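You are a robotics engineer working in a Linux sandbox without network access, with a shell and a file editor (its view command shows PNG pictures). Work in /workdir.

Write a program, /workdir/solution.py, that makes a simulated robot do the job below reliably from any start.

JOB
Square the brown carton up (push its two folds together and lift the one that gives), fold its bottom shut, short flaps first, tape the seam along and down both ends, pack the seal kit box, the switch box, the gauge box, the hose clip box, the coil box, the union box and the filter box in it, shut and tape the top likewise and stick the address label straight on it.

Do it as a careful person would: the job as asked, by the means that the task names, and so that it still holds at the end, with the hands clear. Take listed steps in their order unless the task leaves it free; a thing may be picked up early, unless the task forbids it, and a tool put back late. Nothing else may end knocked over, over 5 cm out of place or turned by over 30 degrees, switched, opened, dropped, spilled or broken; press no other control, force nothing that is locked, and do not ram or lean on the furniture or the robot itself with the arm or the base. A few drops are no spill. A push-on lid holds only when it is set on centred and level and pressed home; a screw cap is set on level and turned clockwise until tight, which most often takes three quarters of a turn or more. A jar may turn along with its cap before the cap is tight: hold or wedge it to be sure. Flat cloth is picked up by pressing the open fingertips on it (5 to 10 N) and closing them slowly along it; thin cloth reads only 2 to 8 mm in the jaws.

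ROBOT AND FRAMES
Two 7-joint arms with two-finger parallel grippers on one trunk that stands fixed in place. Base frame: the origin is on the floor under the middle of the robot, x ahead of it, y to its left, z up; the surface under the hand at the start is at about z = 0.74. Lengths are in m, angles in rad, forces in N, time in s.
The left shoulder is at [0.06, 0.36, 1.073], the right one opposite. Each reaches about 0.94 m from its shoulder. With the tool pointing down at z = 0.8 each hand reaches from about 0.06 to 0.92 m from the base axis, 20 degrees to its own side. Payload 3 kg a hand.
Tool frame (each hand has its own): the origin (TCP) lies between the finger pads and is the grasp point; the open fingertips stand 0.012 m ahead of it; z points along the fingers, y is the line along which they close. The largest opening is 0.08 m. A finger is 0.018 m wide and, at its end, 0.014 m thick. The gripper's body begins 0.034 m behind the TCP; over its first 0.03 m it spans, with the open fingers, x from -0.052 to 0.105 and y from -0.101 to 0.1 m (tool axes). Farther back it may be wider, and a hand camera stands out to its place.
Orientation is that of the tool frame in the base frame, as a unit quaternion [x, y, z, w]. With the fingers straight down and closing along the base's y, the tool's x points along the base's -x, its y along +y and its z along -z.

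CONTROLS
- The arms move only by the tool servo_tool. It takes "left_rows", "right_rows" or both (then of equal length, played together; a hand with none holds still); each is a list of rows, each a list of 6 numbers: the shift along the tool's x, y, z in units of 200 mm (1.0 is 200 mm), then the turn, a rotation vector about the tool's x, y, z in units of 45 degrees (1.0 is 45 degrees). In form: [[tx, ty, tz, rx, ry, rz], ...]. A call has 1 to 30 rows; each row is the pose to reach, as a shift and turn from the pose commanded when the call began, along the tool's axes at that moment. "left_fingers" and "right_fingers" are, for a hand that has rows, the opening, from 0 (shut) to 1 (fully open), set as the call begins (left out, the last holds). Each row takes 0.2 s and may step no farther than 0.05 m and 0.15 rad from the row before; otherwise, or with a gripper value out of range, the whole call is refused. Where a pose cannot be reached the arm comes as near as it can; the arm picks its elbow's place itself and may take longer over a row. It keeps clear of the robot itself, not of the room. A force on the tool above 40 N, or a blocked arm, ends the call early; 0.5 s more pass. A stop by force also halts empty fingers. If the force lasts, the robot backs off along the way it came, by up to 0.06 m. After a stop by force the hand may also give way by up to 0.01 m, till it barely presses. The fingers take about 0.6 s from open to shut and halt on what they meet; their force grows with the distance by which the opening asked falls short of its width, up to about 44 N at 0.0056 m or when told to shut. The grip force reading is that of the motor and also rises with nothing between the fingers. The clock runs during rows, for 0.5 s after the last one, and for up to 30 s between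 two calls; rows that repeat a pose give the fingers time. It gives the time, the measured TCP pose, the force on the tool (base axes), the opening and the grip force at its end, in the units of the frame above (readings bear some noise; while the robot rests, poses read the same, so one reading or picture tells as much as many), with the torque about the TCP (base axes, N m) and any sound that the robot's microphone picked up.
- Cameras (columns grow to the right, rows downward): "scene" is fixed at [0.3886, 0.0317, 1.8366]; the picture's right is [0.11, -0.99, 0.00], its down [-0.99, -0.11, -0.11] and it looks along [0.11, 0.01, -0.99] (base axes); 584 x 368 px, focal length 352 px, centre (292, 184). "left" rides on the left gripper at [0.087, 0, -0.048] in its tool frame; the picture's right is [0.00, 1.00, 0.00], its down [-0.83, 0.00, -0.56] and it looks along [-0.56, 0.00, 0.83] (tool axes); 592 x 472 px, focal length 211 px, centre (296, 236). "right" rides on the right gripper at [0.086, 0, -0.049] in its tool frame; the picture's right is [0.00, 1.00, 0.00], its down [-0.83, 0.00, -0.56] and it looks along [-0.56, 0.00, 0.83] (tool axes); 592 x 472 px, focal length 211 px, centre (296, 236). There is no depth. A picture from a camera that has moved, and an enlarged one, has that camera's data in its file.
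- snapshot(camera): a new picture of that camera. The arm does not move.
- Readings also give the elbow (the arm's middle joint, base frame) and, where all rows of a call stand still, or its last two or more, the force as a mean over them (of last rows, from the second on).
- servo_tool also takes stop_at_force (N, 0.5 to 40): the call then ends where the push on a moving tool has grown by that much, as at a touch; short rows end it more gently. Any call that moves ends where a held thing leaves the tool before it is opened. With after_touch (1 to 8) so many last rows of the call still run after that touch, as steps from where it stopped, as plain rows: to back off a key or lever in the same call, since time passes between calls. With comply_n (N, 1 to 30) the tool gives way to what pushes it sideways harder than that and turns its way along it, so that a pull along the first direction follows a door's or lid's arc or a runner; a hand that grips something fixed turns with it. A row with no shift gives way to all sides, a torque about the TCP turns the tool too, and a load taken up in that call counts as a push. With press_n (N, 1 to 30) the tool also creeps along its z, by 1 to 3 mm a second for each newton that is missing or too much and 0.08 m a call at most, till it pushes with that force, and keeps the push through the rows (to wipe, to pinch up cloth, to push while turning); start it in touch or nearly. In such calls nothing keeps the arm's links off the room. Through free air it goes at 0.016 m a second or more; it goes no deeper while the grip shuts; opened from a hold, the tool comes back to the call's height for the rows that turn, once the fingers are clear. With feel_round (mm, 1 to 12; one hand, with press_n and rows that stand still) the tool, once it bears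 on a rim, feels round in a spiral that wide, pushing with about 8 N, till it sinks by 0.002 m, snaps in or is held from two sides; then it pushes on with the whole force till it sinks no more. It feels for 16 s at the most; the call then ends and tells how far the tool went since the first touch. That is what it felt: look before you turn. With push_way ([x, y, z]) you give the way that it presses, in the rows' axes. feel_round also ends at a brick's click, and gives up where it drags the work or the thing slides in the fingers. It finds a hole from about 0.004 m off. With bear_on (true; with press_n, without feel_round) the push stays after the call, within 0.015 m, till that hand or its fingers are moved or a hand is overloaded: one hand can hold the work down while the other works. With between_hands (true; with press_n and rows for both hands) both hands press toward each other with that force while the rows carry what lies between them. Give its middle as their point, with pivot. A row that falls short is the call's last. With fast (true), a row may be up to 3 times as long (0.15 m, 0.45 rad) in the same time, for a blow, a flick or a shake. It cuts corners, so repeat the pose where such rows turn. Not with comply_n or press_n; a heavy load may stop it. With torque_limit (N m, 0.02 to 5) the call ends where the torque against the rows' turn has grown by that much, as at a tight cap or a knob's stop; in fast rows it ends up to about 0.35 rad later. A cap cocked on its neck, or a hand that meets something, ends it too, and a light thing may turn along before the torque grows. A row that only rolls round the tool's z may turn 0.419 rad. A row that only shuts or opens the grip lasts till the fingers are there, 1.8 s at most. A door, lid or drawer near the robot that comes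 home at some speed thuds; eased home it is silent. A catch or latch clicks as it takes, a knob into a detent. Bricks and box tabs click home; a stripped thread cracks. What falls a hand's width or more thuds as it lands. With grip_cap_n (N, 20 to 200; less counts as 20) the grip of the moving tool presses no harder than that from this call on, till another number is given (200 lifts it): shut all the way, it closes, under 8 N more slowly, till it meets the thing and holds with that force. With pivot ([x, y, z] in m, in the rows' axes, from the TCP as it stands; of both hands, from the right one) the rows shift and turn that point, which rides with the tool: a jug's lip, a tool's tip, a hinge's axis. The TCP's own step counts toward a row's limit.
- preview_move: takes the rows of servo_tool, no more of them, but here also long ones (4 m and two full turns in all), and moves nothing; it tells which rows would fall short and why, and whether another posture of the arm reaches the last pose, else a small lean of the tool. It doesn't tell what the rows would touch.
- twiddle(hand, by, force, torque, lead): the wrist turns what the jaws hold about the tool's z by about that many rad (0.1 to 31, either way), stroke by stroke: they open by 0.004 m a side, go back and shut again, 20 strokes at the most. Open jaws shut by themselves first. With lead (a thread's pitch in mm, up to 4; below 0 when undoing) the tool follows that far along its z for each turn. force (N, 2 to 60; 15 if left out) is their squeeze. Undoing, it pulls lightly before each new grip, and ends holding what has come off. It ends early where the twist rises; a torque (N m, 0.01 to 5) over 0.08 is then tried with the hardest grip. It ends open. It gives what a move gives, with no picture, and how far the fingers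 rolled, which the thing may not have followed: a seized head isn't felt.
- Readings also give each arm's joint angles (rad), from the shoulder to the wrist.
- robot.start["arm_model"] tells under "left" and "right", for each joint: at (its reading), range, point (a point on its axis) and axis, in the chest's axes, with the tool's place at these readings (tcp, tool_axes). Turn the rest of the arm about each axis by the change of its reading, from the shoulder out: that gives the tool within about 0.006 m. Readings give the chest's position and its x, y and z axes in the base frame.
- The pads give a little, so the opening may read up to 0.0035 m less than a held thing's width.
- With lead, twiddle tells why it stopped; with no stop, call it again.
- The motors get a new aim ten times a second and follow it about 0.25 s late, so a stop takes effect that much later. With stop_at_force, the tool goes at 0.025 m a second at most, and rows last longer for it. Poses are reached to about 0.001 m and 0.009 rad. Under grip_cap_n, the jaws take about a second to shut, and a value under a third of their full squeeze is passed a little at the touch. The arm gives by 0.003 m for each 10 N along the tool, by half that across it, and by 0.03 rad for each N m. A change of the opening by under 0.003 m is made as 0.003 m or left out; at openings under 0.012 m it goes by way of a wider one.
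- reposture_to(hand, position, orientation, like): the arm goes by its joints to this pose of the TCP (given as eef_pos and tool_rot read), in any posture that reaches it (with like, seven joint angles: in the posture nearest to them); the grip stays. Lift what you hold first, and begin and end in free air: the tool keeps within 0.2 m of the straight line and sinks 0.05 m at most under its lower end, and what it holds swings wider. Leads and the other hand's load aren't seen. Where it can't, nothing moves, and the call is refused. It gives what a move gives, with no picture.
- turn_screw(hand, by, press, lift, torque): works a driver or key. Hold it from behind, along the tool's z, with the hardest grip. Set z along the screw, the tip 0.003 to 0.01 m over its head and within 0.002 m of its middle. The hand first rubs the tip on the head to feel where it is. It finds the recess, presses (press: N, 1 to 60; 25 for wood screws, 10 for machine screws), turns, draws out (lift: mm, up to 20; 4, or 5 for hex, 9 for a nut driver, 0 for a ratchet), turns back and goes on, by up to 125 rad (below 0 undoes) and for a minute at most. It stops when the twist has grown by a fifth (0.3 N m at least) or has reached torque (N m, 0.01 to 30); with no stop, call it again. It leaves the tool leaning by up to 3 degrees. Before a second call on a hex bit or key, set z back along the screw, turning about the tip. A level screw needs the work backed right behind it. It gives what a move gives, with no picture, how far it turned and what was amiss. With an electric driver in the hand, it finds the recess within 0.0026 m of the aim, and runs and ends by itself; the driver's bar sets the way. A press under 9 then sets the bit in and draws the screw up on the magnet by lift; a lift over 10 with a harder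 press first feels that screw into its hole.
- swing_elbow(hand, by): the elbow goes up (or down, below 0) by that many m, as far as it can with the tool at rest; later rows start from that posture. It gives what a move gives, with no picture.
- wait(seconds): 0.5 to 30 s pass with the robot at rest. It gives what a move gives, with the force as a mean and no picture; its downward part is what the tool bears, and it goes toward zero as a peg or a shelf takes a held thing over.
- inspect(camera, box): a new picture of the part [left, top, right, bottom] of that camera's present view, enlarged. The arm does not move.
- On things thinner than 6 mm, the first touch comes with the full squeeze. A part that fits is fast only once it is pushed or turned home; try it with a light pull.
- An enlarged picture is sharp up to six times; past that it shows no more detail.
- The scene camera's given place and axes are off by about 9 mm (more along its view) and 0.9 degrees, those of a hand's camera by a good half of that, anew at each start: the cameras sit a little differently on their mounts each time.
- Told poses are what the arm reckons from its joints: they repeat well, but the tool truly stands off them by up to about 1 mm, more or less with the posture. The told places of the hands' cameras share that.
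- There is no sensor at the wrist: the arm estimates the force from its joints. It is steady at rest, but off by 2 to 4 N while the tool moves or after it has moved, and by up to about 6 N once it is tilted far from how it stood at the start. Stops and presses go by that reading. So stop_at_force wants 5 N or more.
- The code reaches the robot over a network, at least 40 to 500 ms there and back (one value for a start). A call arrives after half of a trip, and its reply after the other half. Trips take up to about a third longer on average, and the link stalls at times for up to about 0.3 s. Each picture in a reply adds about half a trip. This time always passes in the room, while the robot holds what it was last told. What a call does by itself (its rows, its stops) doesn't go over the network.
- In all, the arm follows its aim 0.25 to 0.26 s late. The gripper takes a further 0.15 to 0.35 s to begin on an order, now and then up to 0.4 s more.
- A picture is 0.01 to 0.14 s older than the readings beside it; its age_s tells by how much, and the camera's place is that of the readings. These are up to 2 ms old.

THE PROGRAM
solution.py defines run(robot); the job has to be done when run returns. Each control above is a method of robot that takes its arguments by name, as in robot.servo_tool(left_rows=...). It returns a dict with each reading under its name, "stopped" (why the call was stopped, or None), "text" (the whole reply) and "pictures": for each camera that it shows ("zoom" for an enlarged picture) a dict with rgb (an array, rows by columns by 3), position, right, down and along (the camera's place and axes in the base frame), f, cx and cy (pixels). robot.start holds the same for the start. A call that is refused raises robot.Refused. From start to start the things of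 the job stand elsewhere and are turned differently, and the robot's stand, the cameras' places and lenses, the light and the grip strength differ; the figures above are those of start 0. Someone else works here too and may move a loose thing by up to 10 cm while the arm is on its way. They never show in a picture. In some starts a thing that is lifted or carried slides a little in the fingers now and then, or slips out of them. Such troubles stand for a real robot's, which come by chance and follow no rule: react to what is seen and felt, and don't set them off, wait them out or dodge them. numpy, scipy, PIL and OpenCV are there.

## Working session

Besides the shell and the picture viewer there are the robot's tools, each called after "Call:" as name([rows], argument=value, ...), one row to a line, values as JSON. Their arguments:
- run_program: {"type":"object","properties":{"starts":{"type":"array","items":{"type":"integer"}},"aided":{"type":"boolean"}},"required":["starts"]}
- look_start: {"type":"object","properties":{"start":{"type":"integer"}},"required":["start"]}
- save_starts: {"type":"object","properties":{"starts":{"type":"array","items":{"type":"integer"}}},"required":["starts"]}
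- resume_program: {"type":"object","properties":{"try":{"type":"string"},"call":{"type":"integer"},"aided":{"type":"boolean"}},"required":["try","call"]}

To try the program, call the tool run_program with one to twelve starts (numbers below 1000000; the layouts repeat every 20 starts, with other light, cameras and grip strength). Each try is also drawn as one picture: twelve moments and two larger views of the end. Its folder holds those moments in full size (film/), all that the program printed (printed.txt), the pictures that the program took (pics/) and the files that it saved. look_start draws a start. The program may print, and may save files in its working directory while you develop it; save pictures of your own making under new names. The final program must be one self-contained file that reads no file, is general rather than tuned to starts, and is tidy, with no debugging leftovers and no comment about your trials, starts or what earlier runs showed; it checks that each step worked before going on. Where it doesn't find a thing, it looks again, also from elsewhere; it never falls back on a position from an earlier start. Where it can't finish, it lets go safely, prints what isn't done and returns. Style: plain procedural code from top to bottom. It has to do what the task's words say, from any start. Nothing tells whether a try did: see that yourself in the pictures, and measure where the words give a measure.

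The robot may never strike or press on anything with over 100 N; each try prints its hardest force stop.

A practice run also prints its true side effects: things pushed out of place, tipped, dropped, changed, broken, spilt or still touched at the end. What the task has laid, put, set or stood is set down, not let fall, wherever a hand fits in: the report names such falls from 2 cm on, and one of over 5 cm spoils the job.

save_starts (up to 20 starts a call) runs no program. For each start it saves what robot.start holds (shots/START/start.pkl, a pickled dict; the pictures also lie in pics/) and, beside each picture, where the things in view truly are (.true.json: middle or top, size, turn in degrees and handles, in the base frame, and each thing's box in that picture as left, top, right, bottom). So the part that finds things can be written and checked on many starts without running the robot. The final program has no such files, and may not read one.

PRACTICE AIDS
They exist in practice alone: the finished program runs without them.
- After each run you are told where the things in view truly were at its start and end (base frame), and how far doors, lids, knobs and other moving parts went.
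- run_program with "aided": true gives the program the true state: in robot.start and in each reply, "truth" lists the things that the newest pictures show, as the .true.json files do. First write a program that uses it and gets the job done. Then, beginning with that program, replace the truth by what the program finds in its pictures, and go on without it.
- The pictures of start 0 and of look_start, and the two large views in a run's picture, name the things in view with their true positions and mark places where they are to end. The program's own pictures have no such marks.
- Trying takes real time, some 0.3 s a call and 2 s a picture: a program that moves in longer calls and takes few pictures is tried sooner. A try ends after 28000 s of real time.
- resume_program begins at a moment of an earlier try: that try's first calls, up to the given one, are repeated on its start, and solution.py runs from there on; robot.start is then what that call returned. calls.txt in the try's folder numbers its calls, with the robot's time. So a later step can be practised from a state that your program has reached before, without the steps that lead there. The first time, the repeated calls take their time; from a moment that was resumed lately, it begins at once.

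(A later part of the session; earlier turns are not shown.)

Call:
run_program(starts=[1,10,2,3], aided=true)

```text
start 1: the program ran to its end; ended at 1618 s after 791 calls; force stops 25, the hardest at 74 N; side effects: none; picture: runs/082_start1/film.png
truly, at the start (base frame, m): brown carton middle [0.503, -0.036, 0.742], turned -105.0 degrees; seal kit box middle [0.502, 0.355, 0.752], turned 0.0 degrees; brown carton inside top [0.46, -0.024, 0.828], turned -105.0 degrees; switch box middle [0.323, 0.167, 0.754], turned 148.0 degrees; gauge box middle [0.664, 0.155, 0.758], turned 162.0 degrees; hose clip box middle [0.496, 0.222, 0.755], turned -80.0 degrees; coil box middle [0.328, 0.295, 0.76], turned -174.0 degrees; union box middle [0.6, 0.339, 0.753], turned -118.0 degrees; filter box middle [0.402, 0.265, 0.759], turned -173.0 degrees; address label middle [0.707, -0.284, 0.815], turned -75.0 degrees; brown carton left wall middle [0.512, -0.002, 0.749], turned to 2.0 degrees (shut 90.0, open 0.0); brown carton left bottom flap middle [0.425, 0.021, 0.749], turned to 0.0 degrees (shut 90.0, open 0.0); brown carton front bottom flap middle [0.413, -0.012, 0.742], turned to 0.0 degrees (shut 90.0, open 0.0); brown carton back wall middle [0.46, -0.2, 0.752], turned to 178.0 degrees (shut 90.0, open 0.0); brown carton left top flap middle [0.599, -0.025, 0.749], turned to 0.0 degrees (shut 90.0, open 0.0); brown carton front top flap middle [0.594, -0.06, 0.742], turned to 0.0 degrees (shut 90.0, open 0.0)
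truly, at the end (base frame, m): brown carton middle [0.587, -0.157, 0.792], turned -149.0 degrees; address label middle [0.708, -0.284, 0.815], turned -74.0 degrees; brown carton right top flap middle [0.475, -0.124, 0.839], turned to 89.9 degrees (shut 90.0, open 0.0); brown carton back top flap middle [0.52, -0.045, 0.843], turned to 90.1 degrees (shut 90.0, open 0.0); blue tape gun middle [0.481, -0.452, 0.769], turned 4.0 degrees; brown carton right wall middle [0.438, -0.146, 0.792], turned to 90.1 degrees (shut 90.0, open 0.0); brown carton front top flap middle [0.565, -0.12, 0.843], turned to 90.1 degrees (shut 90.0, open 0.0); brown carton back wall middle [0.497, -0.008, 0.792], turned to 89.9 degrees (shut 90.0, open 0.0)
truly, parts that move: brown carton left wall turns from 90 (shut) to 0 (open) degrees: 2 at the start, 2 to 134.8 on the way, 90.1 at the end; brown carton left bottom flap turns from 90 (shut) to 0 (open) degrees: 0 at the start, 0 to 147 on the way, 89.7 at the end; brown carton front bottom flap turns from 90 (shut) to 0 (open) degrees: 0 at the start, 0 to 90.3 on the way, 90 at the end; brown carton back wall turns from 90 (shut) to 0 (open) degrees: 178 at the start, 45.2 to 178 on the way, 89.9 at the end; brown carton left top flap turns from 90 (shut) to 0 (open) degrees: 0 at the start, 0 to 106.7 on the way, 89.8 at the end; brown carton front top flap turns from 90 (shut) to 0 (open) degrees: 0 at the start, -0.5 to 90.2 on the way, 90.1 at the end; brown carton back bottom flap turns from 90 (shut) to 0 (open) degrees: 0 at the start, 0 to 90.3 on the way, 90 at the end; brown carton back top flap turns from 90 (shut) to 0 (open) degrees: 0 at the start, -0.1 to 90.3 on the way, 90.1 at the end
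 stopped in row 5 (right hand): the force on the tool passed its limit at 73 N (the readings are from after the stop); the com
While trying to bring the carton into place: stopped in row 5 (right hand): the force on the tool passed its limit at 74 N (the readings are from after the stop); the com
While trying to bring the carton into place: stopped in row 5 (right hand): the force on the tool passed its limit at 40 N (the readings are from after the stop); the com
While trying to stick the label on: could not bring the carton into place.
While trying to bring the carton into place: stopped in row 5 (right hand): the force on the tool passed its limit at 40 N (the readings are from after the stop); the com
While trying to bring the carton into place: stopped in row 5 (right hand): the force on the tool passed its limit at 40 N (the readings are from after the stop); the com
While trying to bring the carton into place: stopped in row 5 (right hand): the force on the tool passed its limit at 40 N (the readings are from after the stop); the com
While trying to bring the carton into place: stopped in row 5 (right hand): the force on the tool passed its limit at 40 N (the readings are from after the stop); the com
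While trying to bring the carton into place: stopped in row 5 (right hand): the force on the tool passed its limit at 74 N (the readings are from after the stop); the com
While trying to stick the label on: could not bring the carton into place.
While trying to bring the carton into place: stopped in row 5 (right hand): the force on the tool passed its limit at 40 N (the readings are from after the stop); the com
While trying to bring the carton into place: stopped in row 5 (right hand): the force on the tool passed its limit at 40 N (the readings are from after the stop); the com
While trying to bring the carton into place: stopped in row 5 (right hand): the force on the tool passed its limit at 40 N (the readings are from after the stop); the com
While trying to bring the carton into place: stopped in row 5 (right hand): the force on the tool passed its limit at 40 N (the readings are from after the stop); the com
While trying to bring the carton into place: stopped in row 5 (right hand): the force on the tool passed its limit at 40 N (the readings are from after the stop); the com
While trying to stick the label on: could not bring the carton into place.
Stopped: could not stick the label on. Not done: sticking the label on.
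== end: call 791 t=1616

start 10: the program ran to its end; ended at 1029 s after 474 calls; force stops 0; side effects: none; picture: runs/082_start10/film.png
truly, at the start (base frame, m): brown carton middle [0.399, -0.126, 0.742], turned -70.0 degrees; seal kit box middle [0.504, 0.106, 0.752], turned 100.0 degrees; brown carton inside top [0.358, -0.141, 0.828], turned -70.0 degrees; switch box middle [0.55, 0.254, 0.754], turned 35.0 degrees; gauge box middle [0.38, 0.094, 0.758], turned -170.0 degrees; hose clip box middle [0.609, -0.038, 0.755], turned -54.0 degrees; coil box middle [0.645, 0.188, 0.76], turned -86.0 degrees; union box middle [0.596, 0.089, 0.753], turned 96.0 degrees; filter box middle [0.395, 0.205, 0.759], turned -151.0 degrees; address label middle [0.798, -0.362, 0.815], turned -125.0 degrees; brown carton back top flap middle [0.546, -0.253, 0.752], turned to 0.0 degrees (shut 90.0, open 0.0); brown carton back wall middle [0.458, -0.285, 0.752], turned to 178.0 degrees (shut 90.0, open 0.0); leaflet middle [0.822, 0.022, 0.873], turned -93.0 degrees; brown carton left top flap middle [0.472, -0.062, 0.749], turned to 0.0 degrees (shut 90.0, open 0.0); label feeder middle [0.819, -0.376, 0.777], turned -125.0 degrees; brown carton front top flap middle [0.488, -0.093, 0.742], turned to 0.0 degrees (shut 90.0, open 0.0)
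truly, at the end (base frame, m): brown carton middle [0.458, -0.164, 0.792], turned 165.0 degrees; address label middle [0.474, -0.123, 0.845], turned -105.0 degrees; brown carton front top flap middle [0.47, -0.123, 0.843], turned to 90.0 degrees (shut 90.0, open 0.0); brown carton back top flap middle [0.491, -0.038, 0.843], turned to 90.0 degrees (shut 90.0, open 0.0); brown carton right top flap middle [0.405, -0.059, 0.839], turned to 89.7 degrees (shut 90.0, open 0.0); brown carton back wall middle [0.502, 0.004, 0.792], turned to 90.5 degrees (shut 90.0, open 0.0); brown carton left top flap middle [0.556, -0.101, 0.839], turned to 89.7 degrees (shut 90.0, open 0.0); brown carton right wall middle [0.363, -0.048, 0.792], turned to 89.5 degrees (shut 90.0, open 0.0)
truly, parts that move: brown carton back top flap turns from 90 (shut) to 0 (open) degrees: 0 at the start, 0 to 90.3 on the way, 90 at the end; brown carton back wall turns from 90 (shut) to 0 (open) degrees: 178 at the start, 45.7 to 178 on the way, 90.5 at the end; brown carton left top flap turns from 90 (shut) to 0 (open) degrees: 0 at the start, 0 to 107.3 on the way, 89.7 at the end; brown carton front top flap turns from 90 (shut) to 0 (open) degrees: 0 at the start, -0.4 to 90.3 on the way, 90 at the end; brown carton back bottom flap turns from 90 (shut) to 0 (open) degrees: 0 at the start, 0 to 90.3 on the way, 90 at the end; brown carton front bottom flap turns from 90 (shut) to 0 (open) degrees: 0 at the start, 0 to 90.3 on the way, 90 at the end; brown carton left bottom flap turns from 90 (shut) to 0 (open) degrees: 0 at the start, 0 to 148.3 on the way, 89.7 at the end; brown carton left wall turns from 90 (shut) to 0 (open) degrees: 2 at the start, 2 to 90.6 on the way, 89.5 at the end
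The carton is packed, taped and labelled.
== end: call 474 t=1028

start 2: the program ran to its end; ended at 403 s after 211 calls; force stops 1, the hardest at 40 N; side effects: none; picture: runs/082_start2/film.png
truly, at the start (base frame, m): brown carton middle [0.61, -0.165, 0.742], turned -90.0 degrees; seal kit box middle [0.75, 0.207, 0.752], turned 98.0 degrees; brown carton inside top [0.565, -0.165, 0.828], turned -90.0 degrees; switch box middle [0.662, 0.228, 0.754], turned 31.0 degrees; gauge box middle [0.791, 0.05, 0.758], turned -62.0 degrees; hose clip box middle [0.628, 0.133, 0.755], turned -119.0 degrees; coil box middle [0.621, 0.024, 0.76], turned 15.0 degrees; union box middle [0.802, -0.033, 0.753], turned -156.0 degrees; filter box middle [0.555, 0.226, 0.759], turned -21.0 degrees; address label middle [0.84, -0.45, 0.815], turned -90.0 degrees; brown carton back wall middle [0.61, -0.335, 0.752], turned to 178.0 degrees (shut 90.0, open 0.0); brown carton back bottom flap middle [0.516, -0.335, 0.752], turned to 0.0 degrees (shut 90.0, open 0.0); brown carton right bottom flap middle [0.52, -0.37, 0.745], turned to -0.0 degrees (shut 90.0, open 0.0); brown carton back top flap middle [0.704, -0.335, 0.752], turned to 0.0 degrees (shut 90.0, open 0.0); brown carton front bottom flap middle [0.516, -0.165, 0.742], turned to 0.0 degrees (shut 90.0, open 0.0); blue tape gun middle [0.629, -0.603, 0.769], turned 5.0 degrees
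truly, at the end (base frame, m): brown carton middle [0.5, -0.098, 0.876], turned -148.0 degrees; seal kit box middle [0.75, 0.207, 0.752], turned 98.0 degrees; switch box middle [0.662, 0.228, 0.754], turned 31.0 degrees; gauge box middle [0.791, 0.05, 0.758], turned -62.0 degrees; hose clip box middle [0.628, 0.133, 0.755], turned -119.0 degrees; coil box middle [0.621, 0.024, 0.76], turned 15.0 degrees; union box middle [0.474, 0.148, 0.753], turned -156.0 degrees; filter box middle [0.555, 0.226, 0.759], turned -21.0 degrees; address label middle [0.84, -0.45, 0.815], turned -90.0 degrees; brown carton front bottom flap middle [0.518, -0.127, 0.953], turned to 53.4 degrees (shut 90.0, open 0.0); brown carton back bottom flap middle [0.567, -0.219, 0.953], turned to 53.3 degrees (shut 90.0, open 0.0); brown carton right bottom flap middle [0.477, -0.216, 0.923], turned to 90.0 degrees (shut 90.0, open 0.0); brown carton right wall middle [0.439, -0.238, 0.876], turned to 87.7 degrees (shut 90.0, open 0.0); brown carton left bottom flap middle [0.609, -0.131, 0.923], turned to 89.7 degrees (shut 90.0, open 0.0); brown carton back wall middle [0.586, -0.249, 0.876], turned to 92.3 degrees (shut 90.0, open 0.0); brown carton left wall middle [0.647, -0.109, 0.876], turned to 87.7 degrees (shut 90.0, open 0.0)
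truly, parts that move: brown carton back wall turns from 90 (shut) to 0 (open) degrees: 178 at the start, 45 to 178 on the way, 92.3 at the end; brown carton back bottom flap turns from 90 (shut) to 0 (open) degrees: 0 at the start, 0 to 90.2 on the way, 53.3 at the end; brown carton right bottom flap turns from 90 (shut) to 0 (open) degrees: -0 at the start, -0 to 147.9 on the way, 90 at the end; brown carton back top flap turns from 90 (shut) to 0 (open) degrees: 0 at the start, 0 to 0.7 on the way, 0.7 at the end; brown carton front bottom flap turns from 90 (shut) to 0 (open) degrees: 0 at the start, -0.3 to 90.3 on the way, 53.4 at the end; brown carton left bottom flap turns from 90 (shut) to 0 (open) degrees: 0 at the start, 0 to 146.6 on the way, 89.7 at the end; brown carton left wall turns from 90 (shut) to 0 (open) degrees: 2 at the start, 2 to 90.7 on the way, 87.7 at the end; brown carton left top flap turns from 90 (shut) to 0 (open) degrees: 0 at the start, 0 to 0 on the way, -0 at the end
While trying to tape the bottom: stopped in row 22 (left hand): the force on the tool passed its limit at 40 N (the readings are from after the stop); the commanded pose 
While trying to tape the bottom: the tape gun is nowhere to be seen.
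While trying to tape the bottom: the tape gun is nowhere to be seen.
While trying to tape the bottom: the tape gun is nowhere to be seen.
While trying to tape the bottom: the tape gun is nowhere to be seen.
Stopped: could not tape the bottom. Not done: taping the bottom, turning the carton over, packing the boxes, folding the top shut, taping the top, sticking the label on.
== end: call 211 t=403

start 3: the program ran to its end; ended at 1042 s after 517 calls; force stops 0; side effects: none; picture: runs/082_start3/film.png
truly, at the start (base frame, m): brown carton middle [0.5, -0.174, 0.742], turned -75.0 degrees; seal kit box middle [0.415, 0.274, 0.752], turned -107.0 degrees; brown carton inside top [0.457, -0.185, 0.828], turned -75.0 degrees; switch box middle [0.432, 0.058, 0.754], turned -55.0 degrees; gauge box middle [0.643, 0.316, 0.758], turned -11.0 degrees; hose clip box middle [0.456, 0.167, 0.755], turned 72.0 degrees; coil box middle [0.549, 0.216, 0.76], turned 95.0 degrees; union box middle [0.622, 0.149, 0.753], turned 87.0 degrees; filter box middle [0.56, 0.132, 0.759], turned 83.0 degrees; address label middle [0.778, -0.44, 0.815], turned -74.0 degrees; brown carton back wall middle [0.544, -0.338, 0.752], turned to 178.0 degrees (shut 90.0, open 0.0); brown carton back top flap middle [0.635, -0.314, 0.752], turned to 0.0 degrees (shut 90.0, open 0.0); brown carton back bottom flap middle [0.453, -0.362, 0.752], turned to 0.0 degrees (shut 90.0, open 0.0); brown carton front top flap middle [0.591, -0.15, 0.742], turned to 0.0 degrees (shut 90.0, open 0.0); brown carton left wall middle [0.491, -0.14, 0.749], turned to 2.0 degrees (shut 90.0, open 0.0); brown carton left top flap middle [0.578, -0.117, 0.749], turned to 0.0 degrees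 (shut 90.0, open 0.0)
truly, at the end (base frame, m): brown carton middle [0.458, -0.163, 0.792], turned 164.0 degrees; address label middle [0.432, -0.158, 0.811], turned 165.0 degrees; brown carton front top flap middle [0.47, -0.121, 0.843], turned to 90.0 degrees (shut 90.0, open 0.0); brown carton back top flap middle [0.49, -0.036, 0.843], turned to 89.9 degrees (shut 90.0, open 0.0); brown carton right top flap middle [0.404, -0.057, 0.839], turned to 89.7 degrees (shut 90.0, open 0.0); brown carton back wall middle [0.501, 0.005, 0.792], turned to 91.3 degrees (shut 90.0, open 0.0); brown carton right wall middle [0.362, -0.046, 0.792], turned to 88.7 degrees (shut 90.0, open 0.0); brown carton left top flap middle [0.555, -0.101, 0.839], turned to 89.7 degrees (shut 90.0, open 0.0)
truly, parts that move: brown carton back wall turns from 90 (shut) to 0 (open) degrees: 178 at the start, 46 to 178 on the way, 91.3 at the end; brown carton back top flap turns from 90 (shut) to 0 (open) degrees: 0 at the start, -1.5 to 90.3 on the way, 89.9 at the end; brown carton back bottom flap turns from 90 (shut) to 0 (open) degrees: 0 at the start, 0 to 90.3 on the way, 89.9 at the end; brown carton front top flap turns from 90 (shut) to 0 (open) degrees: 0 at the start, -0.5 to 90.3 on the way, 90 at the end; brown carton left wall turns from 90 (shut) to 0 (open) degrees: 2 at the start, 2 to 91.4 on the way, 88.7 at the end; brown carton left top flap turns from 90 (shut) to 0 (open) degrees: 0 at the start, 0 to 107.5 on the way, 89.7 at the end; brown carton left bottom flap turns from 90 (shut) to 0 (open) degrees: 0 at the start, 0 to 144.4 on the way, 89.7 at the end; brown carton front bottom flap turns from 90 (shut) to 0 (open) degrees: 0 at the start, -0.1 to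 90.3 on the way, 90 at the end
While trying to stick the label on: a hand fell short of its pose.
While trying to stick the label on: the label is nowhere to be seen.
While trying to stick the label on: the label is nowhere to be seen.
While trying to stick the label on: the label is nowhere to be seen.
While trying to stick the label on: the label is nowhere to be seen.
Stopped: could not stick the label on. Not done: sticking the label on.
== end: call 516 t=1041
```

```bash
cd /workdir && cat src/a_base.py
```

```text
"""Square a carton, tape its bottom, pack seven boxes, tape its top and label it.

Poses are 4 x 4 matrices in the base frame, lengths are in metres and angles in degrees.
The carton's frame lies on the floor under its middle, with x along the seam and z up.
"""
from contextlib import suppress
from itertools import chain, islice

import cv2
import numpy as np
from scipy.optimize import least_squares
from scipy.spatial.transform import Rotation

HANDS = {"left": 1, "right": -1}
X, Y, Z = np.eye(3)
TABLE = 0.74
state = {}


class Failed(Exception):
    """A move or a step could not be done."""


# ---------------------------------------------------------------- geometry

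def sin(degrees):
    return np.sin(np.radians(degrees))


def cos(degrees):
    return np.cos(np.radians(degrees))


def unit(vector):
    return np.asarray(vector, float) / np.linalg.norm(vector)


def wrap(degrees, period=360.0):
    return (degrees + period / 2) % period - period / 2


def shift(x, y, z):
    pose = np.eye(4)
    pose[:3, 3] = x, y, z
    return pose


def turn(axis, degrees):
    cross = np.array([[0, -axis[2], axis[1]], [axis[2], 0, -axis[0]], [-axis[1], axis[0], 0]])
    pose = np.eye(4)
    pose[:3, :3] += sin(degrees) * cross + (1 - cos(degrees)) * cross @ cross
    return pose


def ground(x, y, yaw):
    return shift(x, y, 0) @ turn(Z, yaw)


def yaw_of(pose):
    return np.degrees(np.arctan2(pose[1, 0], pose[0, 0]))


def carry(pose, points):
    return np.asarray(points, float) @ pose[:3, :3].T + pose[:3, 3]


def raised(pose, height):
    return shift(0, 0, height) @ pose


def tool(position, along, camera):
    """A hand pose with the fingers pointing along one direction and the camera toward another."""
    z = unit(along)
    y = unit(np.cross(z, camera))
    pose = shift(*position)
    pose[:3, :3] = np.column_stack([np.cross(y, z), y, z])
    return pose


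def down(x, y, z, yaw=0.0):
    """A hand pose with the fingers straight down; at yaw 0 the camera is on the robot's side."""
    return shift(x, y, z) @ turn(Z, yaw) @ tool([0, 0, 0], -Z, -X)


def twist(start, end):
    """The rotation vector from one pose to another, in the axes of the first."""
    return Rotation.from_matrix(start[:3, :3].T @ end[:3, :3]).as_rotvec()


def apart(start, end):
    return np.linalg.norm(end[:3, 3] - start[:3, 3]), np.linalg.norm(twist(start, end))


def blend(start, end, part):
    pose = shift(*(start[:3, 3] + part * (end[:3, 3] - start[:3, 3])))
    pose[:3, :3] = start[:3, :3] @ Rotation.from_rotvec(part * twist(start, end)).as_matrix()
    return pose


def steps(first, last, count):
    return np.linspace(first, last, count + 1)[1:]


# ---------------------------------------------------------------- arms

def call(control, **arguments):
    try:
        reply = getattr(state["robot"], control)(**arguments)
    except state["robot"].Refused as refusal:
        raise Failed(f"the robot refused a move ({refusal})") from refusal
    state["reply"] = {**state["reply"], **reply}
    return reply


def pose_of(hand):
    pose = shift(*state["reply"][hand + "_eef_pos"])
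    pose[:3, :3] = Rotation.from_quat(state["reply"][hand + "_tool_rot"]).as_matrix()
    return pose


def opening(hand):
    return state["reply"][hand + "_gripper_width"]


def force_on(hand):
    return np.array(state["reply"][hand + "_ft_force"], float)


def holds(hand):
    """Whether the fingers are shut on something."""
    return state["grips"][hand] == 0 and opening(hand) > 0.008


def move(paths, step=0.045, grip=None, touch=None):
    """Lead hands through lists of poses together, by at most `step` a row (one value or one a pose).

    With `touch` the move ends where the push has grown by that many newtons, and tells if it did.
    """
    count = max(len(path) for path in paths.values())
    paths = {hand: [state["aim"][hand]] + list(path) + [path[-1]] * (count - len(path))
             for hand, path in paths.items()}
    rows = []
    for index, limit in enumerate(np.broadcast_to(step, count)):
        gaps = np.array([apart(path[index], path[index + 1]) for path in paths.values()])
        pieces = int(np.ceil(max(1, gaps[:, 0].max() / limit, gaps[:, 1].max() / min(0.14, 14 * limit))))
        rows += [{hand: blend(path[index], path[index + 1], part) for hand, path in paths.items()}
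                 for part in steps(0, 1, pieces)]
    while rows:
        aim = state["aim"]
        size = next((index for index, row in enumerate(rows[:30])
                     if any(apart(aim[hand], row[hand])[1] > 2.8 for hand in row)), 30)
        batch, rows = rows[:size], rows[size:]
        arguments = {} if touch is None else {"stop_at_force": touch}
        for hand in paths:
            back = np.linalg.inv(aim[hand])
            arguments[hand + "_rows"] = [[*map(float, (back @ row[hand])[:3, 3] / 0.2),
                                          *map(float, twist(aim[hand], row[hand]) / (np.pi / 4))] for row in batch]
            if grip is not None:
                arguments[hand + "_fingers"] = state["grips"][hand] = float(np.clip(grip / 0.08, 0, 1))
        stopped = call("servo_tool", **arguments)["stopped"]
        misses = np.array([apart(pose_of(hand), batch[-1][hand]) for hand in paths])
        astray = misses[:, 0].max() > 0.018 or misses[:, 1].max() > 0.09
        aim.update({hand: pose_of(hand) for hand in (HANDS if stopped else paths)} if stopped or astray else batch[-1])
        if stopped and touch is not None:
            return True
        if stopped or astray:
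            raise Failed(stopped or "a hand fell short of its pose")
    return False


def go(hand, *poses, **options):
    return move({hand: poses or [state["aim"][hand]]}, **options)


def set_grip(hand, width):
    go(hand, *[state["aim"][hand]] * 4, grip=width)


def arm_chain(hand, joints):
    """The hand's pose at these joint angles (rad), and how it changes with each of them."""
    model, chest = state["arms"][hand], state["chest"]
    pose, points, axes = chest, [], []
    for point, axis, change in zip(model["point"], model["axis"], joints - model["at"]):
        points.append(carry(pose, point))
        axes.append(pose[:3, :3] @ axis)
        swing = turn(axis, np.degrees(change))
        swing[:3, 3] = point - swing[:3, :3] @ point
        pose = pose @ swing
    pose = pose @ tool(model["tcp"], model["tool_axes"][2], model["tool_axes"][0])
    axes = np.array(axes)
    return pose, np.vstack([np.cross(axes, pose[:3, 3] - points).T, 0.3 * axes.T])


def solve_arm(hand, goal, joints, rounds, pull):
    """Joint angles near the given ones that reach a pose, and how much room they leave (below 0: none)."""
    low, high = state["arms"][hand]["range"].T
    for remaining in range(rounds, -1, -1):
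        pose, slopes = arm_chain(hand, joints)
        error = np.r_[goal[:3, 3] - pose[:3, 3], 0.3 * pose[:3, :3] @ twist(pose, goal)]
        if not remaining:
            break
        inverse = slopes.T @ np.linalg.inv(slopes @ slopes.T + 1e-4 * np.eye(6))
        change = inverse @ error
        if remaining > 3:
            strain = 3 * ((2 * joints - low - high) / (high - low)) ** 5 + joints * np.eye(7)[2]
            change -= pull * (np.eye(7) - inverse @ slopes) @ strain
        joints = np.clip(joints + change / max(1, np.abs(change).max() / 0.3), low, high)
    room = min(np.minimum(joints - low, high - joints).min(), 5 * np.linalg.svd(slopes)[1][-1], 0.45)
    return joints, room if np.linalg.norm(error) < 0.003 else -np.linalg.norm(error)


def plan_posture(hand, path, wrist_over=False):
    """The posture at the first pose of a path that leaves the joints most room all along it."""
    seeds = [[0.3, 0.3, 0, 2, forearm, 1.2, roll] for forearm in (0, 1.5, -1.5) for roll in (-2.5, -0.8, 1.0)]
    if wrist_over:
        seeds += [[1.2, 1.2, -1.15, 1.9, 2.5, 0.6, -3], [0, 0.7, 0.1, 1.9, -2.2, 0.5, 0.9], [1, 1.2, -1, 2, 0, -0.2, -0.5]]
    best, tried = (-9.0, -9.0, None), []
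    for seed in seeds:
        first, room = solve_arm(hand, path[0], np.array(seed, float), 30, 0.02 if wrist_over else 0.15)
        if room < 0 or any(np.abs(first - other).max() < 0.3 for other in tried):
            continue
        tried.append(first)
        joints = first
        for start, end in zip(path, path[1:]):
            distance, angle = apart(start, end)
            for part in steps(0, 1, 1 + int(max(distance / 0.1, angle / 0.4))):
                joints, here = solve_arm(hand, blend(start, end, part), joints, 5, 0.1)
                room = min(room, here)
        merit = room - 0.04 * abs(first[2]) - 0.02 * abs(first[4]) - 0.01 * abs(first[6] + 0.8)
        if merit > best[0]:
            best = merit, room, first
    return best[1:]


def travel(hand, *path, wrist_over=False):
    """Swing the arm through free air to the first pose of a path, in a posture that suits the rest."""
    joints = plan_posture(hand, path, wrist_over)[1]
    if joints is None:
        raise Failed(f"the {hand} arm cannot reach its place")
    quaternion = Rotation.from_matrix(path[0][:3, :3]).as_quat()
    stopped = call("reposture_to", hand=hand, position=path[0][:3, 3].tolist(),
                   orientation=quaternion.tolist(), like=joints.tolist())["stopped"]
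    state["aim"][hand] = pose_of(hand)
    if stopped:
        raise Failed(stopped)


def rest_pose(hand):
    """Where a hand waits: high beside the work, with the carton in its camera's view."""
    x, y = state["spot"]
    return shift(x - 0.09, y + 0.27 * HANDS[hand], TABLE + 0.42) @ turn(X, -15 * HANDS[hand]) @ down(0, 0, 0)


def visit(hand, pose):
    distance, angle = apart(pose_of(hand), pose)
    if distance > 0.012 or angle > 0.06:
        travel(hand, pose)


def park(*hands):
    for hand in hands or HANDS:
        visit(hand, rest_pose(hand))


def begin(robot):
    start = robot.start
    chest = tool(start["chest position"], start["chest axes"][2], start["chest axes"][0])
    arms = {hand: {key: np.array(value, float) for key, value in model.items()}
            for hand, model in start["arm_model"].items()}
    for model in arms.values():
        model["axis"] /= np.linalg.norm(model["axis"], axis=1, keepdims=True)
    state.clear()
    state.update(robot=robot, reply=start, chest=chest, arms=arms, spot=(0.5, -0.1), greys={}, boxes={},
                 grips=dict.fromkeys(HANDS, 1.0), mounts=dict.fromkeys(HANDS, np.eye(4)))
    state["aim"] = {hand: pose_of(hand) for hand in HANDS}
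```

```bash
cd /workdir && cat src/c_steps.py
```

```text
# ---------------------------------------------------------------- the carton's walls

def both(pose_for, *values):
    """Paths for the two hands from a function of the hand's side and each of the values."""
    return {hand: [pose_for(side, value) for value in values] for hand, side in HANDS.items()}


def travel_both(paths):
    for hand, path in paths.items():
        travel(hand, *path)


def square_up(flat, first, goal):
    """Squeeze the two folds together, lift the right one, and bend the walls past square so that they stay."""
    def frame(angle):
        return blend(flat, goal, np.clip((angle - first - 13) / max(3, 68 - first), 0, 1))

    def lifting(angle, squeeze, lean=8):
        fold = shift(0, -HALF_LONG - 0.17 * cos(angle) - CARD * sin(angle) + squeeze,
                     TABLE + 0.0036 + 0.17 * sin(angle))
        return frame(angle) @ fold @ turn(X, -lean) @ down(0, -0.0125, 0.0055)

    def backing(angle, squeeze):
        climb = max(angle, 48)
        across = 0.066 * (cos(48) - cos(climb)) + CARD * (sin(climb) - sin(48))
        up = 0.066 * (sin(climb) - sin(48)) + CARD * (cos(climb) - cos(48)) + np.interp(angle, [6, 15], [0, 0.0014])
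        return frame(angle) @ down(0, HALF_LONG + 0.009 - squeeze + across, TABLE + 0.0142 + up, -90)

    def bending(angle, lean, depth):
        edge = shift(0, -0.0305 - 0.17 * cos(angle), TABLE + 0.007 + 0.17 * sin(angle) - depth)
        return goal @ edge @ turn(X, -lean) @ down(0, -0.095, -0.034)

    def fingers(side, angle, squeeze=None):
        if squeeze is None:
            squeeze = np.interp(angle, [15, 30, 50, 70], [0.0108, 0.008, 0.004, 0.0013])
        return backing(angle, squeeze) if side > 0 else lifting(angle, squeeze)

    def beside(*heights):
        return both(lambda side, height: raised(fingers(side, first, -0.006), height), *heights)

    opened = both(fingers, *[angle for angle in (*steps(2, 20, 12), *steps(20, 86, 16)) if angle > first])
    travel_both({hand: beside(0.16, 0)[hand] + opened[hand][-1:] for hand in HANDS})
    move(beside(0.08), grip=0)
    confirm_carton(*HANDS)
    move(beside(0.012, 0), step=[0.03, 0.002])
    move(both(fingers, first), step=0.003)
    move(opened)
    go("right", lifting(86, 0.0013, 20), bending(86, 28, 0.013), step=[0.006, 0.003])
    left = state["aim"]["left"]
    go("left", shift(0, 0.04, 0.06) @ left, shift(0, 0.17, 0.2) @ left)
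    go("right", *[bending(angle, np.interp(angle, [100, 125], [28, 35]), np.interp(angle, [100, 140], [0.013, 0.005]))
                  for angle in steps(86, 133, 16)])
    call("wait", seconds=20)
    go("right", *[bending(angle, 35, 0.003) for angle in steps(133, 88.5, 24)])
    right = state["aim"]["right"]
    go("right", raised(right, 0.02), shift(0, -0.08, 0.12) @ right, step=[0.005, 0.045])
    park()


def clamp(middle, roll, half_gap):
    """Both hands' poses, nearly level, with their fingertips on either side of a point."""
    return {hand: middle @ turn(Y, roll) @ shift(0, side * half_gap, 0)
            @ tool([0, 0, 0], [0, -side * cos(10), -sin(10)], Z) @ shift(-0.006, 0, -0.012)
            for hand, side in HANDS.items()}


def clamp_paths(*stations):
    return {hand: [clamp(*station)[hand] for station in stations] for hand in HANDS}


def quarter_turn(start, end, rolls, half_width, lift, spread):
    """Clamp the carton between the hands, lift it, roll it by a right angle and set it down."""
    first, last = rolls
    tight, near, loose = half_width - 0.005, half_width + 0.008, half_width + 0.035
    top = blend(raised(start, lift), raised(end, lift), 0)
    top[2, 3] = max(start[2, 3], end[2, 3]) + lift
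    over = raised(end, top[2, 3] - end[2, 3])
    move(clamp_paths((start, first, loose), (start, first, near), (start, first, tight)),
         step=[0.045, 0.012, 0.002], grip=spread)
    move(clamp_paths((raised(start, 0.02), first, tight), (top, first, tight)), step=[0.008, 0.02])
    move(clamp_paths(*[(blend(top, over, part), first + part * (last - first), tight) for part in steps(0, 1, 16)]))
    move(clamp_paths((raised(end, 0.012), last, tight), (end, last, tight), (end, last, near), (end, last, loose)),
         step=[0.02, 0.002, 0.004, 0.015])


def tip_over(start, end, rolls, half_width, lift, spread=0.06):
    """One quarter turn, from the hands' waiting places and back."""
    wide = half_width + 0.08
    course = clamp_paths((raised(start, 0.17), rolls[0], wide), (start, rolls[0], half_width),
                         (raised(end, lift), np.mean(rolls), half_width), (end, rolls[1], half_width))
    travel_both(course)
    confirm_carton(*HANDS)
    quarter_turn(start, end, rolls, half_width, lift, spread)
    move(clamp_paths((raised(end, 0.17), rolls[1], wide)))
    park()


def stand_up(sleeve, goal):
    """Turn the lying sleeve so that the flaps which point at the robot point up."""
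    height = TABLE + 0.138
    above_middle = height - TABLE - HALF_SHORT - CARD
    tip_over(sleeve @ shift(-0.008, -0.003, height), goal @ shift(above_middle, 0, TABLE + 0.144),
             (-45, 45), HALF_LONG + CARD, 0.075)


def shift_carton(carton, goal, rim):
    """Carry a carton that has no flap to hold it by a short way, without turning it over."""
    height, roll = (shift(0, 0, TABLE + 0.136), 25) if rim == BOTTOM_RIM else (shift(0, 0, TABLE + 0.0875), 5)
    within_reach = ground(*carton[:2, 3], np.clip(yaw_of(carton), -33, 33))
    tip_over(within_reach @ height, goal @ height, (roll, roll), HALF_SHORT + CARD, 0.02)


def turn_on_end(carton, goal):
    tip_over(carton @ shift(-0.03, 0, TABLE + 0.136), goal @ shift(0, 0, TABLE + 0.1535),
             (-45, 45), HALF_SHORT + CARD, 0.06)


def turn_upright(on_end, goal):
    tip_over(on_end @ shift(-0.035, 0, TABLE + 0.1685), goal @ shift(0.045, 0, TABLE + 0.0875),
             (-85, 5), HALF_SHORT + CARD, 0.045)


def swivel(carton, goal, rim):
    """Pinch an upright long flap with the left hand and slide the carton round to a new place."""
    options = []
    for side in (1, -1):
        for yaw in (0, 180):
            pinch = down(0, side * (HALF_SHORT + CARD / 2), rim + FLAP - 0.014, yaw)
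            path = [raised(carton @ pinch, 0.1)] + [blend(carton, goal, part) @ pinch for part in (0, 0.5, 1)]
            options.append((plan_posture("left", path)[0], len(options), pinch, path))
    pinch, path = max(options)[2:]
    travel("left", *path)
    confirm_carton("right")
    go("left", path[0], path[1], step=0.02, grip=0.045)
    set_grip("left", 0)
    distance, angle = apart(carton, goal)
    go("left", *[blend(carton, goal, part) @ pinch for part in steps(0, 1, 2 + int(angle / 0.09 + distance / 0.015))])
    set_grip("left", 0.045)
    go("left", raised(goal @ pinch, 0.12))
    park()


# ---------------------------------------------------------------- flaps

def flap_push(frame, hinge, side, angle, reach, gap=0.0, along=0.0):
    """Shut fingers, leaning outward, on the outside of a flap whose hinge runs along the frame's x."""
    half_width, height = hinge
    hand = tool([0, 0, 0], [0, -side, -1], -X)
    normal = np.array([0, side * cos(angle), sin(angle)])
    clear = CARD + gap + 0.012 * abs(normal @ hand[:3, 2]) + 0.0115 * abs(normal @ hand[:3, 1])
    point = [along, side * (half_width - reach * sin(angle)), height + reach * cos(angle)] + clear * normal
    return frame @ shift(*point) @ hand


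def fold_pair(frame, hinge, along, furthest, seconds):
    """Fold two opposite flaps together, hold them till the creases take, and let them rise again."""
    def push(side, angle, gap=0.0):
        return flap_push(frame, hinge, side, angle, np.interp(angle, [45, 90, 135], [0.061, 0.05, 0.04]), gap, along)

    hover = both(lambda side, height: raised(push(side, 0, 0.07), height), 0.11)
    course = both(push, 0, furthest)
    travel_both({hand: hover[hand] + course[hand] for hand in HANDS})
    confirm_carton(*HANDS)
    move(both(lambda side, gap: push(side, 0, gap), 0.03, 0.008), step=[0.045, 0.015], grip=0)
    move(both(push, *steps(-4, furthest, 26)))
    call("wait", seconds=seconds)
    move(both(push, *steps(furthest, 30, 10)))
    move(hover)
    park()


def fold_short_flaps(carton, rim, seconds):
    across = carton @ turn(Z, 90 if yaw_of(carton) < 0 else -90)
    fold_pair(across, (HALF_LONG, rim - CARD), 0.028, 110, seconds)


def fold_long_flaps(carton, rim):
    fold_pair(carton, (HALF_SHORT, rim), 0.0, 92, 10)


def crease_short_flaps(carton):
    """Bend both short flaps far into the empty carton with the gripper's body, so that they rest level."""
    def at(height):
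        return carton @ down(0, -CAMERA_OFFSET, BOTTOM_RIM + height - 0.034, -90)

    travel("left", at(0.2), at(-0.047))
    confirm_carton(*HANDS)
    go("left", at(0.12), at(0.05), at(-0.0465), step=[0.045, 0.012, 0.005], grip=0)
    call("wait", seconds=15)
    go("left", at(0.015), at(0.2), step=[0.004, 0.03])
    park()


def fold_top_long_flaps(carton):
    """The left hand keeps the short flaps down till the right one has brought a long flap over them."""
    def holding(height, back=0.0):
        hand = tool([0, -0.006, TOP_RIM + 0.0137 + height], [0, -sin(27), -cos(27)], -Y)
        return carton @ hand @ shift(0, 0, -back)

    def leading(angle, gap=0.0):
        lean = np.interp(angle, [50, 85], [80, 45])
        hand = tool([0, 0, 0], [0, sin(lean), -cos(lean)], Z)
        normal = np.array([0, -cos(angle), sin(angle)])
        reach = np.interp(angle, [0, 20, 40, 50, 70], [0.07, 0.065, 0.052, 0.046, 0.05])
        clear = CARD + gap + 0.012 * abs(normal @ hand[:3, 2]) + 0.008 * abs(normal @ hand[:3, 0])
        return carton @ shift(*([0.05, reach * sin(angle) - HALF_SHORT, TOP_RIM + reach * cos(angle)] + clear * normal)) @ hand

    def following(angle, gap=0.0):
        return flap_push(carton, (HALF_SHORT, TOP_RIM), 1, angle, np.interp(angle, [45, 90], [0.065, 0.05]), gap, -0.03)

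    travel("left", holding(0.15), holding(0))
    confirm_carton(*HANDS)
    go("left", holding(0.045), holding(-0.004), step=[0.02, 0.005], grip=0.08)
    travel("right", raised(leading(0, 0.08), 0.12), leading(0), leading(90))
    go("right", leading(0, 0.05), leading(0, 0.008), step=[0.045, 0.015], grip=0.08)
    go("right", *[leading(angle) for angle in steps(-4, 50, 16)])
    go("left", holding(0.01), holding(0.03, 0.02), holding(0.16, 0.03), step=[0.005, 0.01, 0.04])
    go("right", *[leading(angle) for angle in steps(50, 90, 10)], leading(90, -0.004))
    travel("left", raised(following(0, 0.07), 0.13), following(0), following(90))
    go("left", following(0, 0.03), following(0, 0.008), step=[0.045, 0.015], grip=0)
    go("left", *[following(angle) for angle in steps(-4, 92, 24)])
    call("wait", seconds=10)
    angles = steps(90, 30, 10)
    move({"left": [following(angle) for angle in angles] + [raised(following(0, 0.05), 0.12)],
          "right": [leading(angle) for angle in angles] + [raised(leading(0, 0.05), 0.14)]})
    park()


# ---------------------------------------------------------------- tape

def gun_grasp(gun):
    return gun @ down(GUN_GRIP, 0, TABLE + 0.027)


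def gun_points():
    """Points on the hand and the tape gun in it, in the hand's frame."""
    rounds = [(ROLLER, 0.014), (ROLL, ROLL_RADIUS), ((-0.055, 0), 0.014), ((0, 0), 0.014), ((0.195, 0), 0.03)]
    gun = [[GUN_GRIP - u - radius * cos(angle), v + radius * sin(angle), z]
           for (u, v), radius in rounds for angle in range(0, 360, 30) for z in (-0.031, 0.027)]
    return np.vstack([carry(turn(Y, state["gun tilt"]), gun), hand_points(0.022)])


def swing_gun(end):
    """Carry the gun to a pose, round the left hand and as low over the table and the things on it as is safe."""
    carton = carton_block(state["carton"], (TOP_RIM if state["lie"] == "upright" else BOTTOM_RIM) + CARD - TABLE)
    points = gun_points()
    for bulge in np.arange(0, 0.09, 0.02):
        path = skim([shift(*(bulge * sin(180 * part) ** 2 * (X - Y))) @ blend(state["aim"]["right"], end, part)
                     for part in steps(0, 1, 18)], points, fixed_blocks() + [carton])
        if clearance(np.vstack([carry(pose, points) for pose in path[2:-2]]), hand_blocks("left")) > 0.02:
            break
    go("right", *path, end, step=0.035)


def take_gun():
    """Take the tape gun by its handle, looking at it from above and once more from close by."""
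    travel("right", raised(gun_grasp(state["gun"]), 0.25), gun_grasp(state["gun"]))
    see_gun()
    go("right", raised(gun_grasp(state["gun"]), 0.1), grip=0.05)
    confirm_gun()
    grasp = gun_grasp(state["gun"])
    go("right", raised(grasp, 0.035), step=0.03)
    if go("right", grasp, step=0.006, touch=12):
        raise Failed("the fingers came down on something at the tape gun")
    set_grip("right", 0)
    if not 0.016 < opening("right") < 0.026:
        raise Failed("the fingers did not close on the tape gun's handle")
    state.setdefault("gun home", state["gun"])
    state.update({"gun tilt": 0, "gun level": handle_tilt()})
    go("right", raised(grasp, 0.025), step=0.01)


def lay_gun_down():
    """Put the tape gun back where it was first taken."""
    grasp = gun_grasp(state["gun home"])
    swing_gun(raised(grasp, 0.025))
    go("right", raised(grasp, 0.015), step=0.02)
    go("right", raised(grasp, -0.003), step=0.004, touch=8)
    set_grip("right", 0.05)
    state["gun"] = state.pop("gun home")
    go("right", raised(grasp, 0.25))


def steadying(carton, top, height):
    """The left hand's open fingertips on the left edge of the shut carton."""
    return carton @ tool([0.02, 0.074, top + 0.0135 + height], [0, -sin(22), -cos(22)], Y)


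def run_tape(carton, rim):
    """Roll tape up the far end, along the seam and down the near end, and tip the blade through it."""
    top, end = rim + CARD, HALF_LONG + CARD + ROLLER_RADIUS

    def gun(x, height, lean):
        """The hand's pose with the roller at x and a height over the top, and the handle leaning up from level."""
        roller = tool([x, 0, top + height], Y, [-cos(lean), 0, sin(lean)])
        return carton @ roller @ shift(ROLLER[0] - GUN_GRIP, -ROLLER[1], 0) @ turn(Y, -state["gun tilt"])

    def roll(*stations):
        go("right", *[gun(*station[:3]) for station in stations], step=[station[3] for station in stations])

    def feel_top():
        """The roller's height when it just touches the top, which depends on where the handle is held."""
        for _ in range(2):
            if not go("right", gun(0.114, ROLLER_RADIUS - 0.01, 92), step=0.002, touch=6):
                raise Failed("the roller does not meet the carton")
            height = pose_of("right")[2, 3] - gun(0.114, 0, 92)[2, 3]
            if height < ROLLER_RADIUS + 0.005:
                break
        return height

    def holding(height):
        return carton @ down(-0.08, 0, top + 0.012 + height)

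    def aside(pose, x, y):
        return carton @ shift(x, y, 0) @ np.linalg.inv(carton) @ pose

    travel("left", holding(0.16), holding(0))
    confirm_carton(*HANDS)
    go("left", holding(0.06), holding(-0.008), step=[0.03, 0.005], grip=0.08)
    take_gun()
    swing_gun(gun(end + 0.025, 0.04, 92))
    for height in (-0.055, -0.055):
        see_gun_tilt()
        roll((end + 0.012, height, 92, 0.02))
    roll((end - 0.013, -0.055, 92, 0.004), (end - 0.013, -0.008, 92, 0.006))
    roll((end - 0.004, 0.022, 92, 0.004), (0.114, 0.022, 92, 0.004), (0.114, 0.018, 92, 0.002))
    level = feel_top()
    go("left", holding(-0.008), step=0.003)
    roll((0.114, level - 0.003, 92, 0.002), (0.025, level - 0.0035, 98, 0.008))
    go("left", holding(0.03), carton @ down(-0.08, 0.14, top + 0.11), step=[0.01, 0.04])
    go("left", aside(steadying(carton, top, 0.1), -0.05, 0.09), steadying(carton, top, 0.02),
       steadying(carton, top, -0.011), step=[0.045, 0.03, 0.003], grip=0.06)
    see_gun_tilt()
    wall = -HALF_LONG - CARD - level
    roll((-0.04, level - 0.003, 70, 0.008), (-0.116, level - 0.005, 45, 0.006))
    roll((wall - 0.012, level + 0.002, 30, 0.005), (wall - 0.012, -0.014, 12, 0.005), (wall + 0.005, -0.014, 12, 0.003))
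    roll((wall + 0.005, -0.04, 12, 0.005), (wall + 0.006, -0.072, 24, 0.005))
    roll((wall + 0.003, -0.072, 52, 0.004), (wall - 0.028, -0.072, 50, 0.005))
    go("right", aside(state["aim"]["right"], 0, -0.14), aside(gun(-0.025 - end, -0.06, 85), 0, -0.14), step=0.03)
    lay_gun_down()
    go("left", steadying(carton, top, 0.03), aside(steadying(carton, top, 0.15), 0, 0.1), step=[0.01, 0.045])
    park()


# ---------------------------------------------------------------- boxes

def box_grasps(name, box):
    """The ways to take a box across its width, offset so that it lands in its lane."""
    size, (_, lane_y, _, _, _) = BOXES[name]["size"], BOXES[name]["stow"]
    yaws = (0, 180) if size[0] - size[1] > 0.003 else (0, 90, 180, 270)
    return [box @ turn(Z, yaw) @ down(CAMERA_OFFSET - lane_y, 0, TABLE + size[2]) for yaw in yaws]


def upright_path(start, end, first_yaw, last_yaw):
    """Level poses from one point to another, turning about the vertical between two given yaws."""
    count = 1 + int(max(abs(last_yaw - first_yaw) / 8, apart(start, end)[0] / 0.025))
    return [down(*(start[:3, 3] + part * (end[:3, 3] - start[:3, 3])), first_yaw + part * (last_yaw - first_yaw))
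            for part in steps(0, 1, count)]


def hand_yaw(pose):
    """The yaw of an upright left hand, unwrapped to the range of its wrist."""
    return wrap(yaw_of(pose @ np.linalg.inv(down(0, 0, 0))) + 70) - 70


def way_to_carton(name, grasp):
    """The hand's path, at the height of its grasp, to the box's lane in the carton."""
    lane, carton = BOXES[name]["stow"][0], state["carton"] if state["lie"] == "upright" else spot(PACKING_YAW)
    end = carton @ shift(0, lane * CAMERA_OFFSET, grasp[2, 3])
    return upright_path(grasp, end, hand_yaw(grasp), yaw_of(carton) + 90 * lane)


def in_carton(pose):
    local = (np.linalg.inv(state["carton"]) @ pose)[:3, 3]
    return state["lie"] == "upright" and (np.abs(local) < (HALF_LONG, HALF_SHORT, TOP_RIM + FLAP + 0.04)).all()


def leave_carton():
    """Lift the left hand out of the open carton, by way of its middle."""
    local = np.linalg.inv(state["carton"]) @ state["aim"]["left"]
    lane = np.sign(local[1, 3])
    middle = state["carton"] @ down(0, lane * CAMERA_OFFSET, TABLE + 0.16, 90 * lane)
    go("left", state["carton"] @ raised(local, max(0, TABLE + 0.085 - local[2, 3])), middle, raised(middle, 0.105),
       step=[0.015, 0.015, 0.03])


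def stow_box(name, box, grasp, blocks):
    """Carry the held box into the carton, set it down in its lane and push it to the end if it goes there."""
    (length, width, height), (lane, _, lean, support, push) = BOXES[name]["size"], BOXES[name]["stow"]

    def at(x, z, tilt=0):
        return state["carton"] @ shift(x, lane * CAMERA_OFFSET, z) @ turn(Y, tilt) @ down(0, 0, 0, 90 * lane)

    x = -0.031 if lean else 0.0
    low = max(TABLE + 0.033 + 0.002 * bool(lean), TABLE + support + height * cos(lean) + width / 2 * sin(lean) + 0.002)
    load = carry(np.linalg.inv(grasp) @ box, grid_points(length / 2, width / 2, [TABLE], 3))
    path = skim([grasp] + way_to_carton(name, grasp), np.vstack([load, hand_points(width)]), blocks)
    go("left", raised(grasp, 0.02), *path, step=[0.012] + [0.04] * len(path))
    confirm_carton("right")
    go("left", at(0, TABLE + 0.16), at(x, low + 0.05, lean), at(x, low + 0.015, lean), at(x, low, lean),
       step=[0.03, 0.012, 0.02, 0.004])
    set_grip("left", width + 0.012)
    del state["box home"]
    go("left", at(x + 0.02 * sin(lean), low + 0.025, lean), step=0.01)
    if push:
        go("left", at(0.003, TABLE + support + height + 0.025), step=0.02)
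        set_grip("left", 0)
        go("left", at(0.003, TABLE + 0.034), at(-0.006, TABLE + 0.034), step=[0.01, 0.004])
        for gap in steps(0, push, 4):
            go("left", grip=gap)
        go("left", at(0, TABLE + 0.06), step=0.01)
    leave_carton()


# ---------------------------------------------------------------- label

def label_pinch(back=0.0, height=0.0):
    tip = tool([-0.034 - back, 0, FEEDER_TOP + 0.018 + height], [cos(40), 0, -sin(40)], -Y)
    return state["label"] @ tip @ shift(0, 0, -0.012)


def label_over(carton, x, height):
    """The hand that holds the label steeply over the right flap, the label's crease at x and this height."""
    crease = tool([x - 0.015, -0.044, TOP_RIM + CARD + height], [cos(60), 0, -sin(60)], -Y)
    return carton @ crease @ shift(0, 0, -0.034)


def take_label(carton):
    """Pinch the end that overhangs the feeder and lift the label off."""
    travel("right", label_pinch(0.03, 0.08), label_pinch(0.03), label_pinch(), label_pinch(0, 0.1),
           label_over(carton, 0.05, 0.1), label_over(carton, -0.04, 0), wrist_over=True)
    confirm_label()
    go("right", label_pinch(0.03), label_pinch(0, -0.008), label_pinch(), step=[0.03, 0.008, 0.004], grip=0.05)
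    set_grip("right", 0)
    go("right", label_pinch(0, 0.03), label_pinch(0, 0.11), step=[0.006, 0.025])


def lay_label(carton):
    """Touch the label's far end down, unroll it toward the hand and draw the fingers off the glue."""
    top = TOP_RIM + CARD
    travel("right", state["feeder"] @ down(-0.08, 0, TABLE + 0.28))
    see_label()
    travel("left", steadying(carton, top, 0.14), steadying(carton, top, 0))
    confirm_carton("left")
    go("left", steadying(carton, top, 0.02), steadying(carton, top, -0.008), step=[0.04, 0.003], grip=0.06)
    take_label(carton)
    go("right", label_over(carton, 0.045, 0.1), step=0.025)
    go("right", *[label_over(carton, 0.076 - 0.076 * cos(angle), 0.076 * sin(angle) + 0.002)
                  for angle in steps(70, 0, 18)], step=0.02)
    set_grip("right", 0.03)
    go("right", label_over(carton, -0.015, -0.004), label_over(carton, -0.04, 0.03), label_over(carton, -0.04, 0.15),
       step=[0.004, 0.006, 0.03])
    go("left", steadying(carton, top, 0.03), shift(0, 0.08, 0) @ steadying(carton, top, 0.15), step=[0.01, 0.045])
    park()


def press_label(label):
    """Dab the label down from end to end."""
    def at(x, height):
        return label @ down(x, 0, TOP_RIM + CARD + 0.012 + height)

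    travel("right", at(0.046, 0.15), at(0.046, 0), at(-0.046, 0))
    go("right", at(0.046, 0.015), grip=0.035)
    for x in (0.046, 0.028, 0, -0.028, -0.046):
        go("right", at(x, 0.012), at(x, -0.004), at(x, -0.004), at(x, 0.012), step=[0.02, 0.004, 0.004, 0.008])
    go("right", at(-0.046, 0.15))
    park()
```

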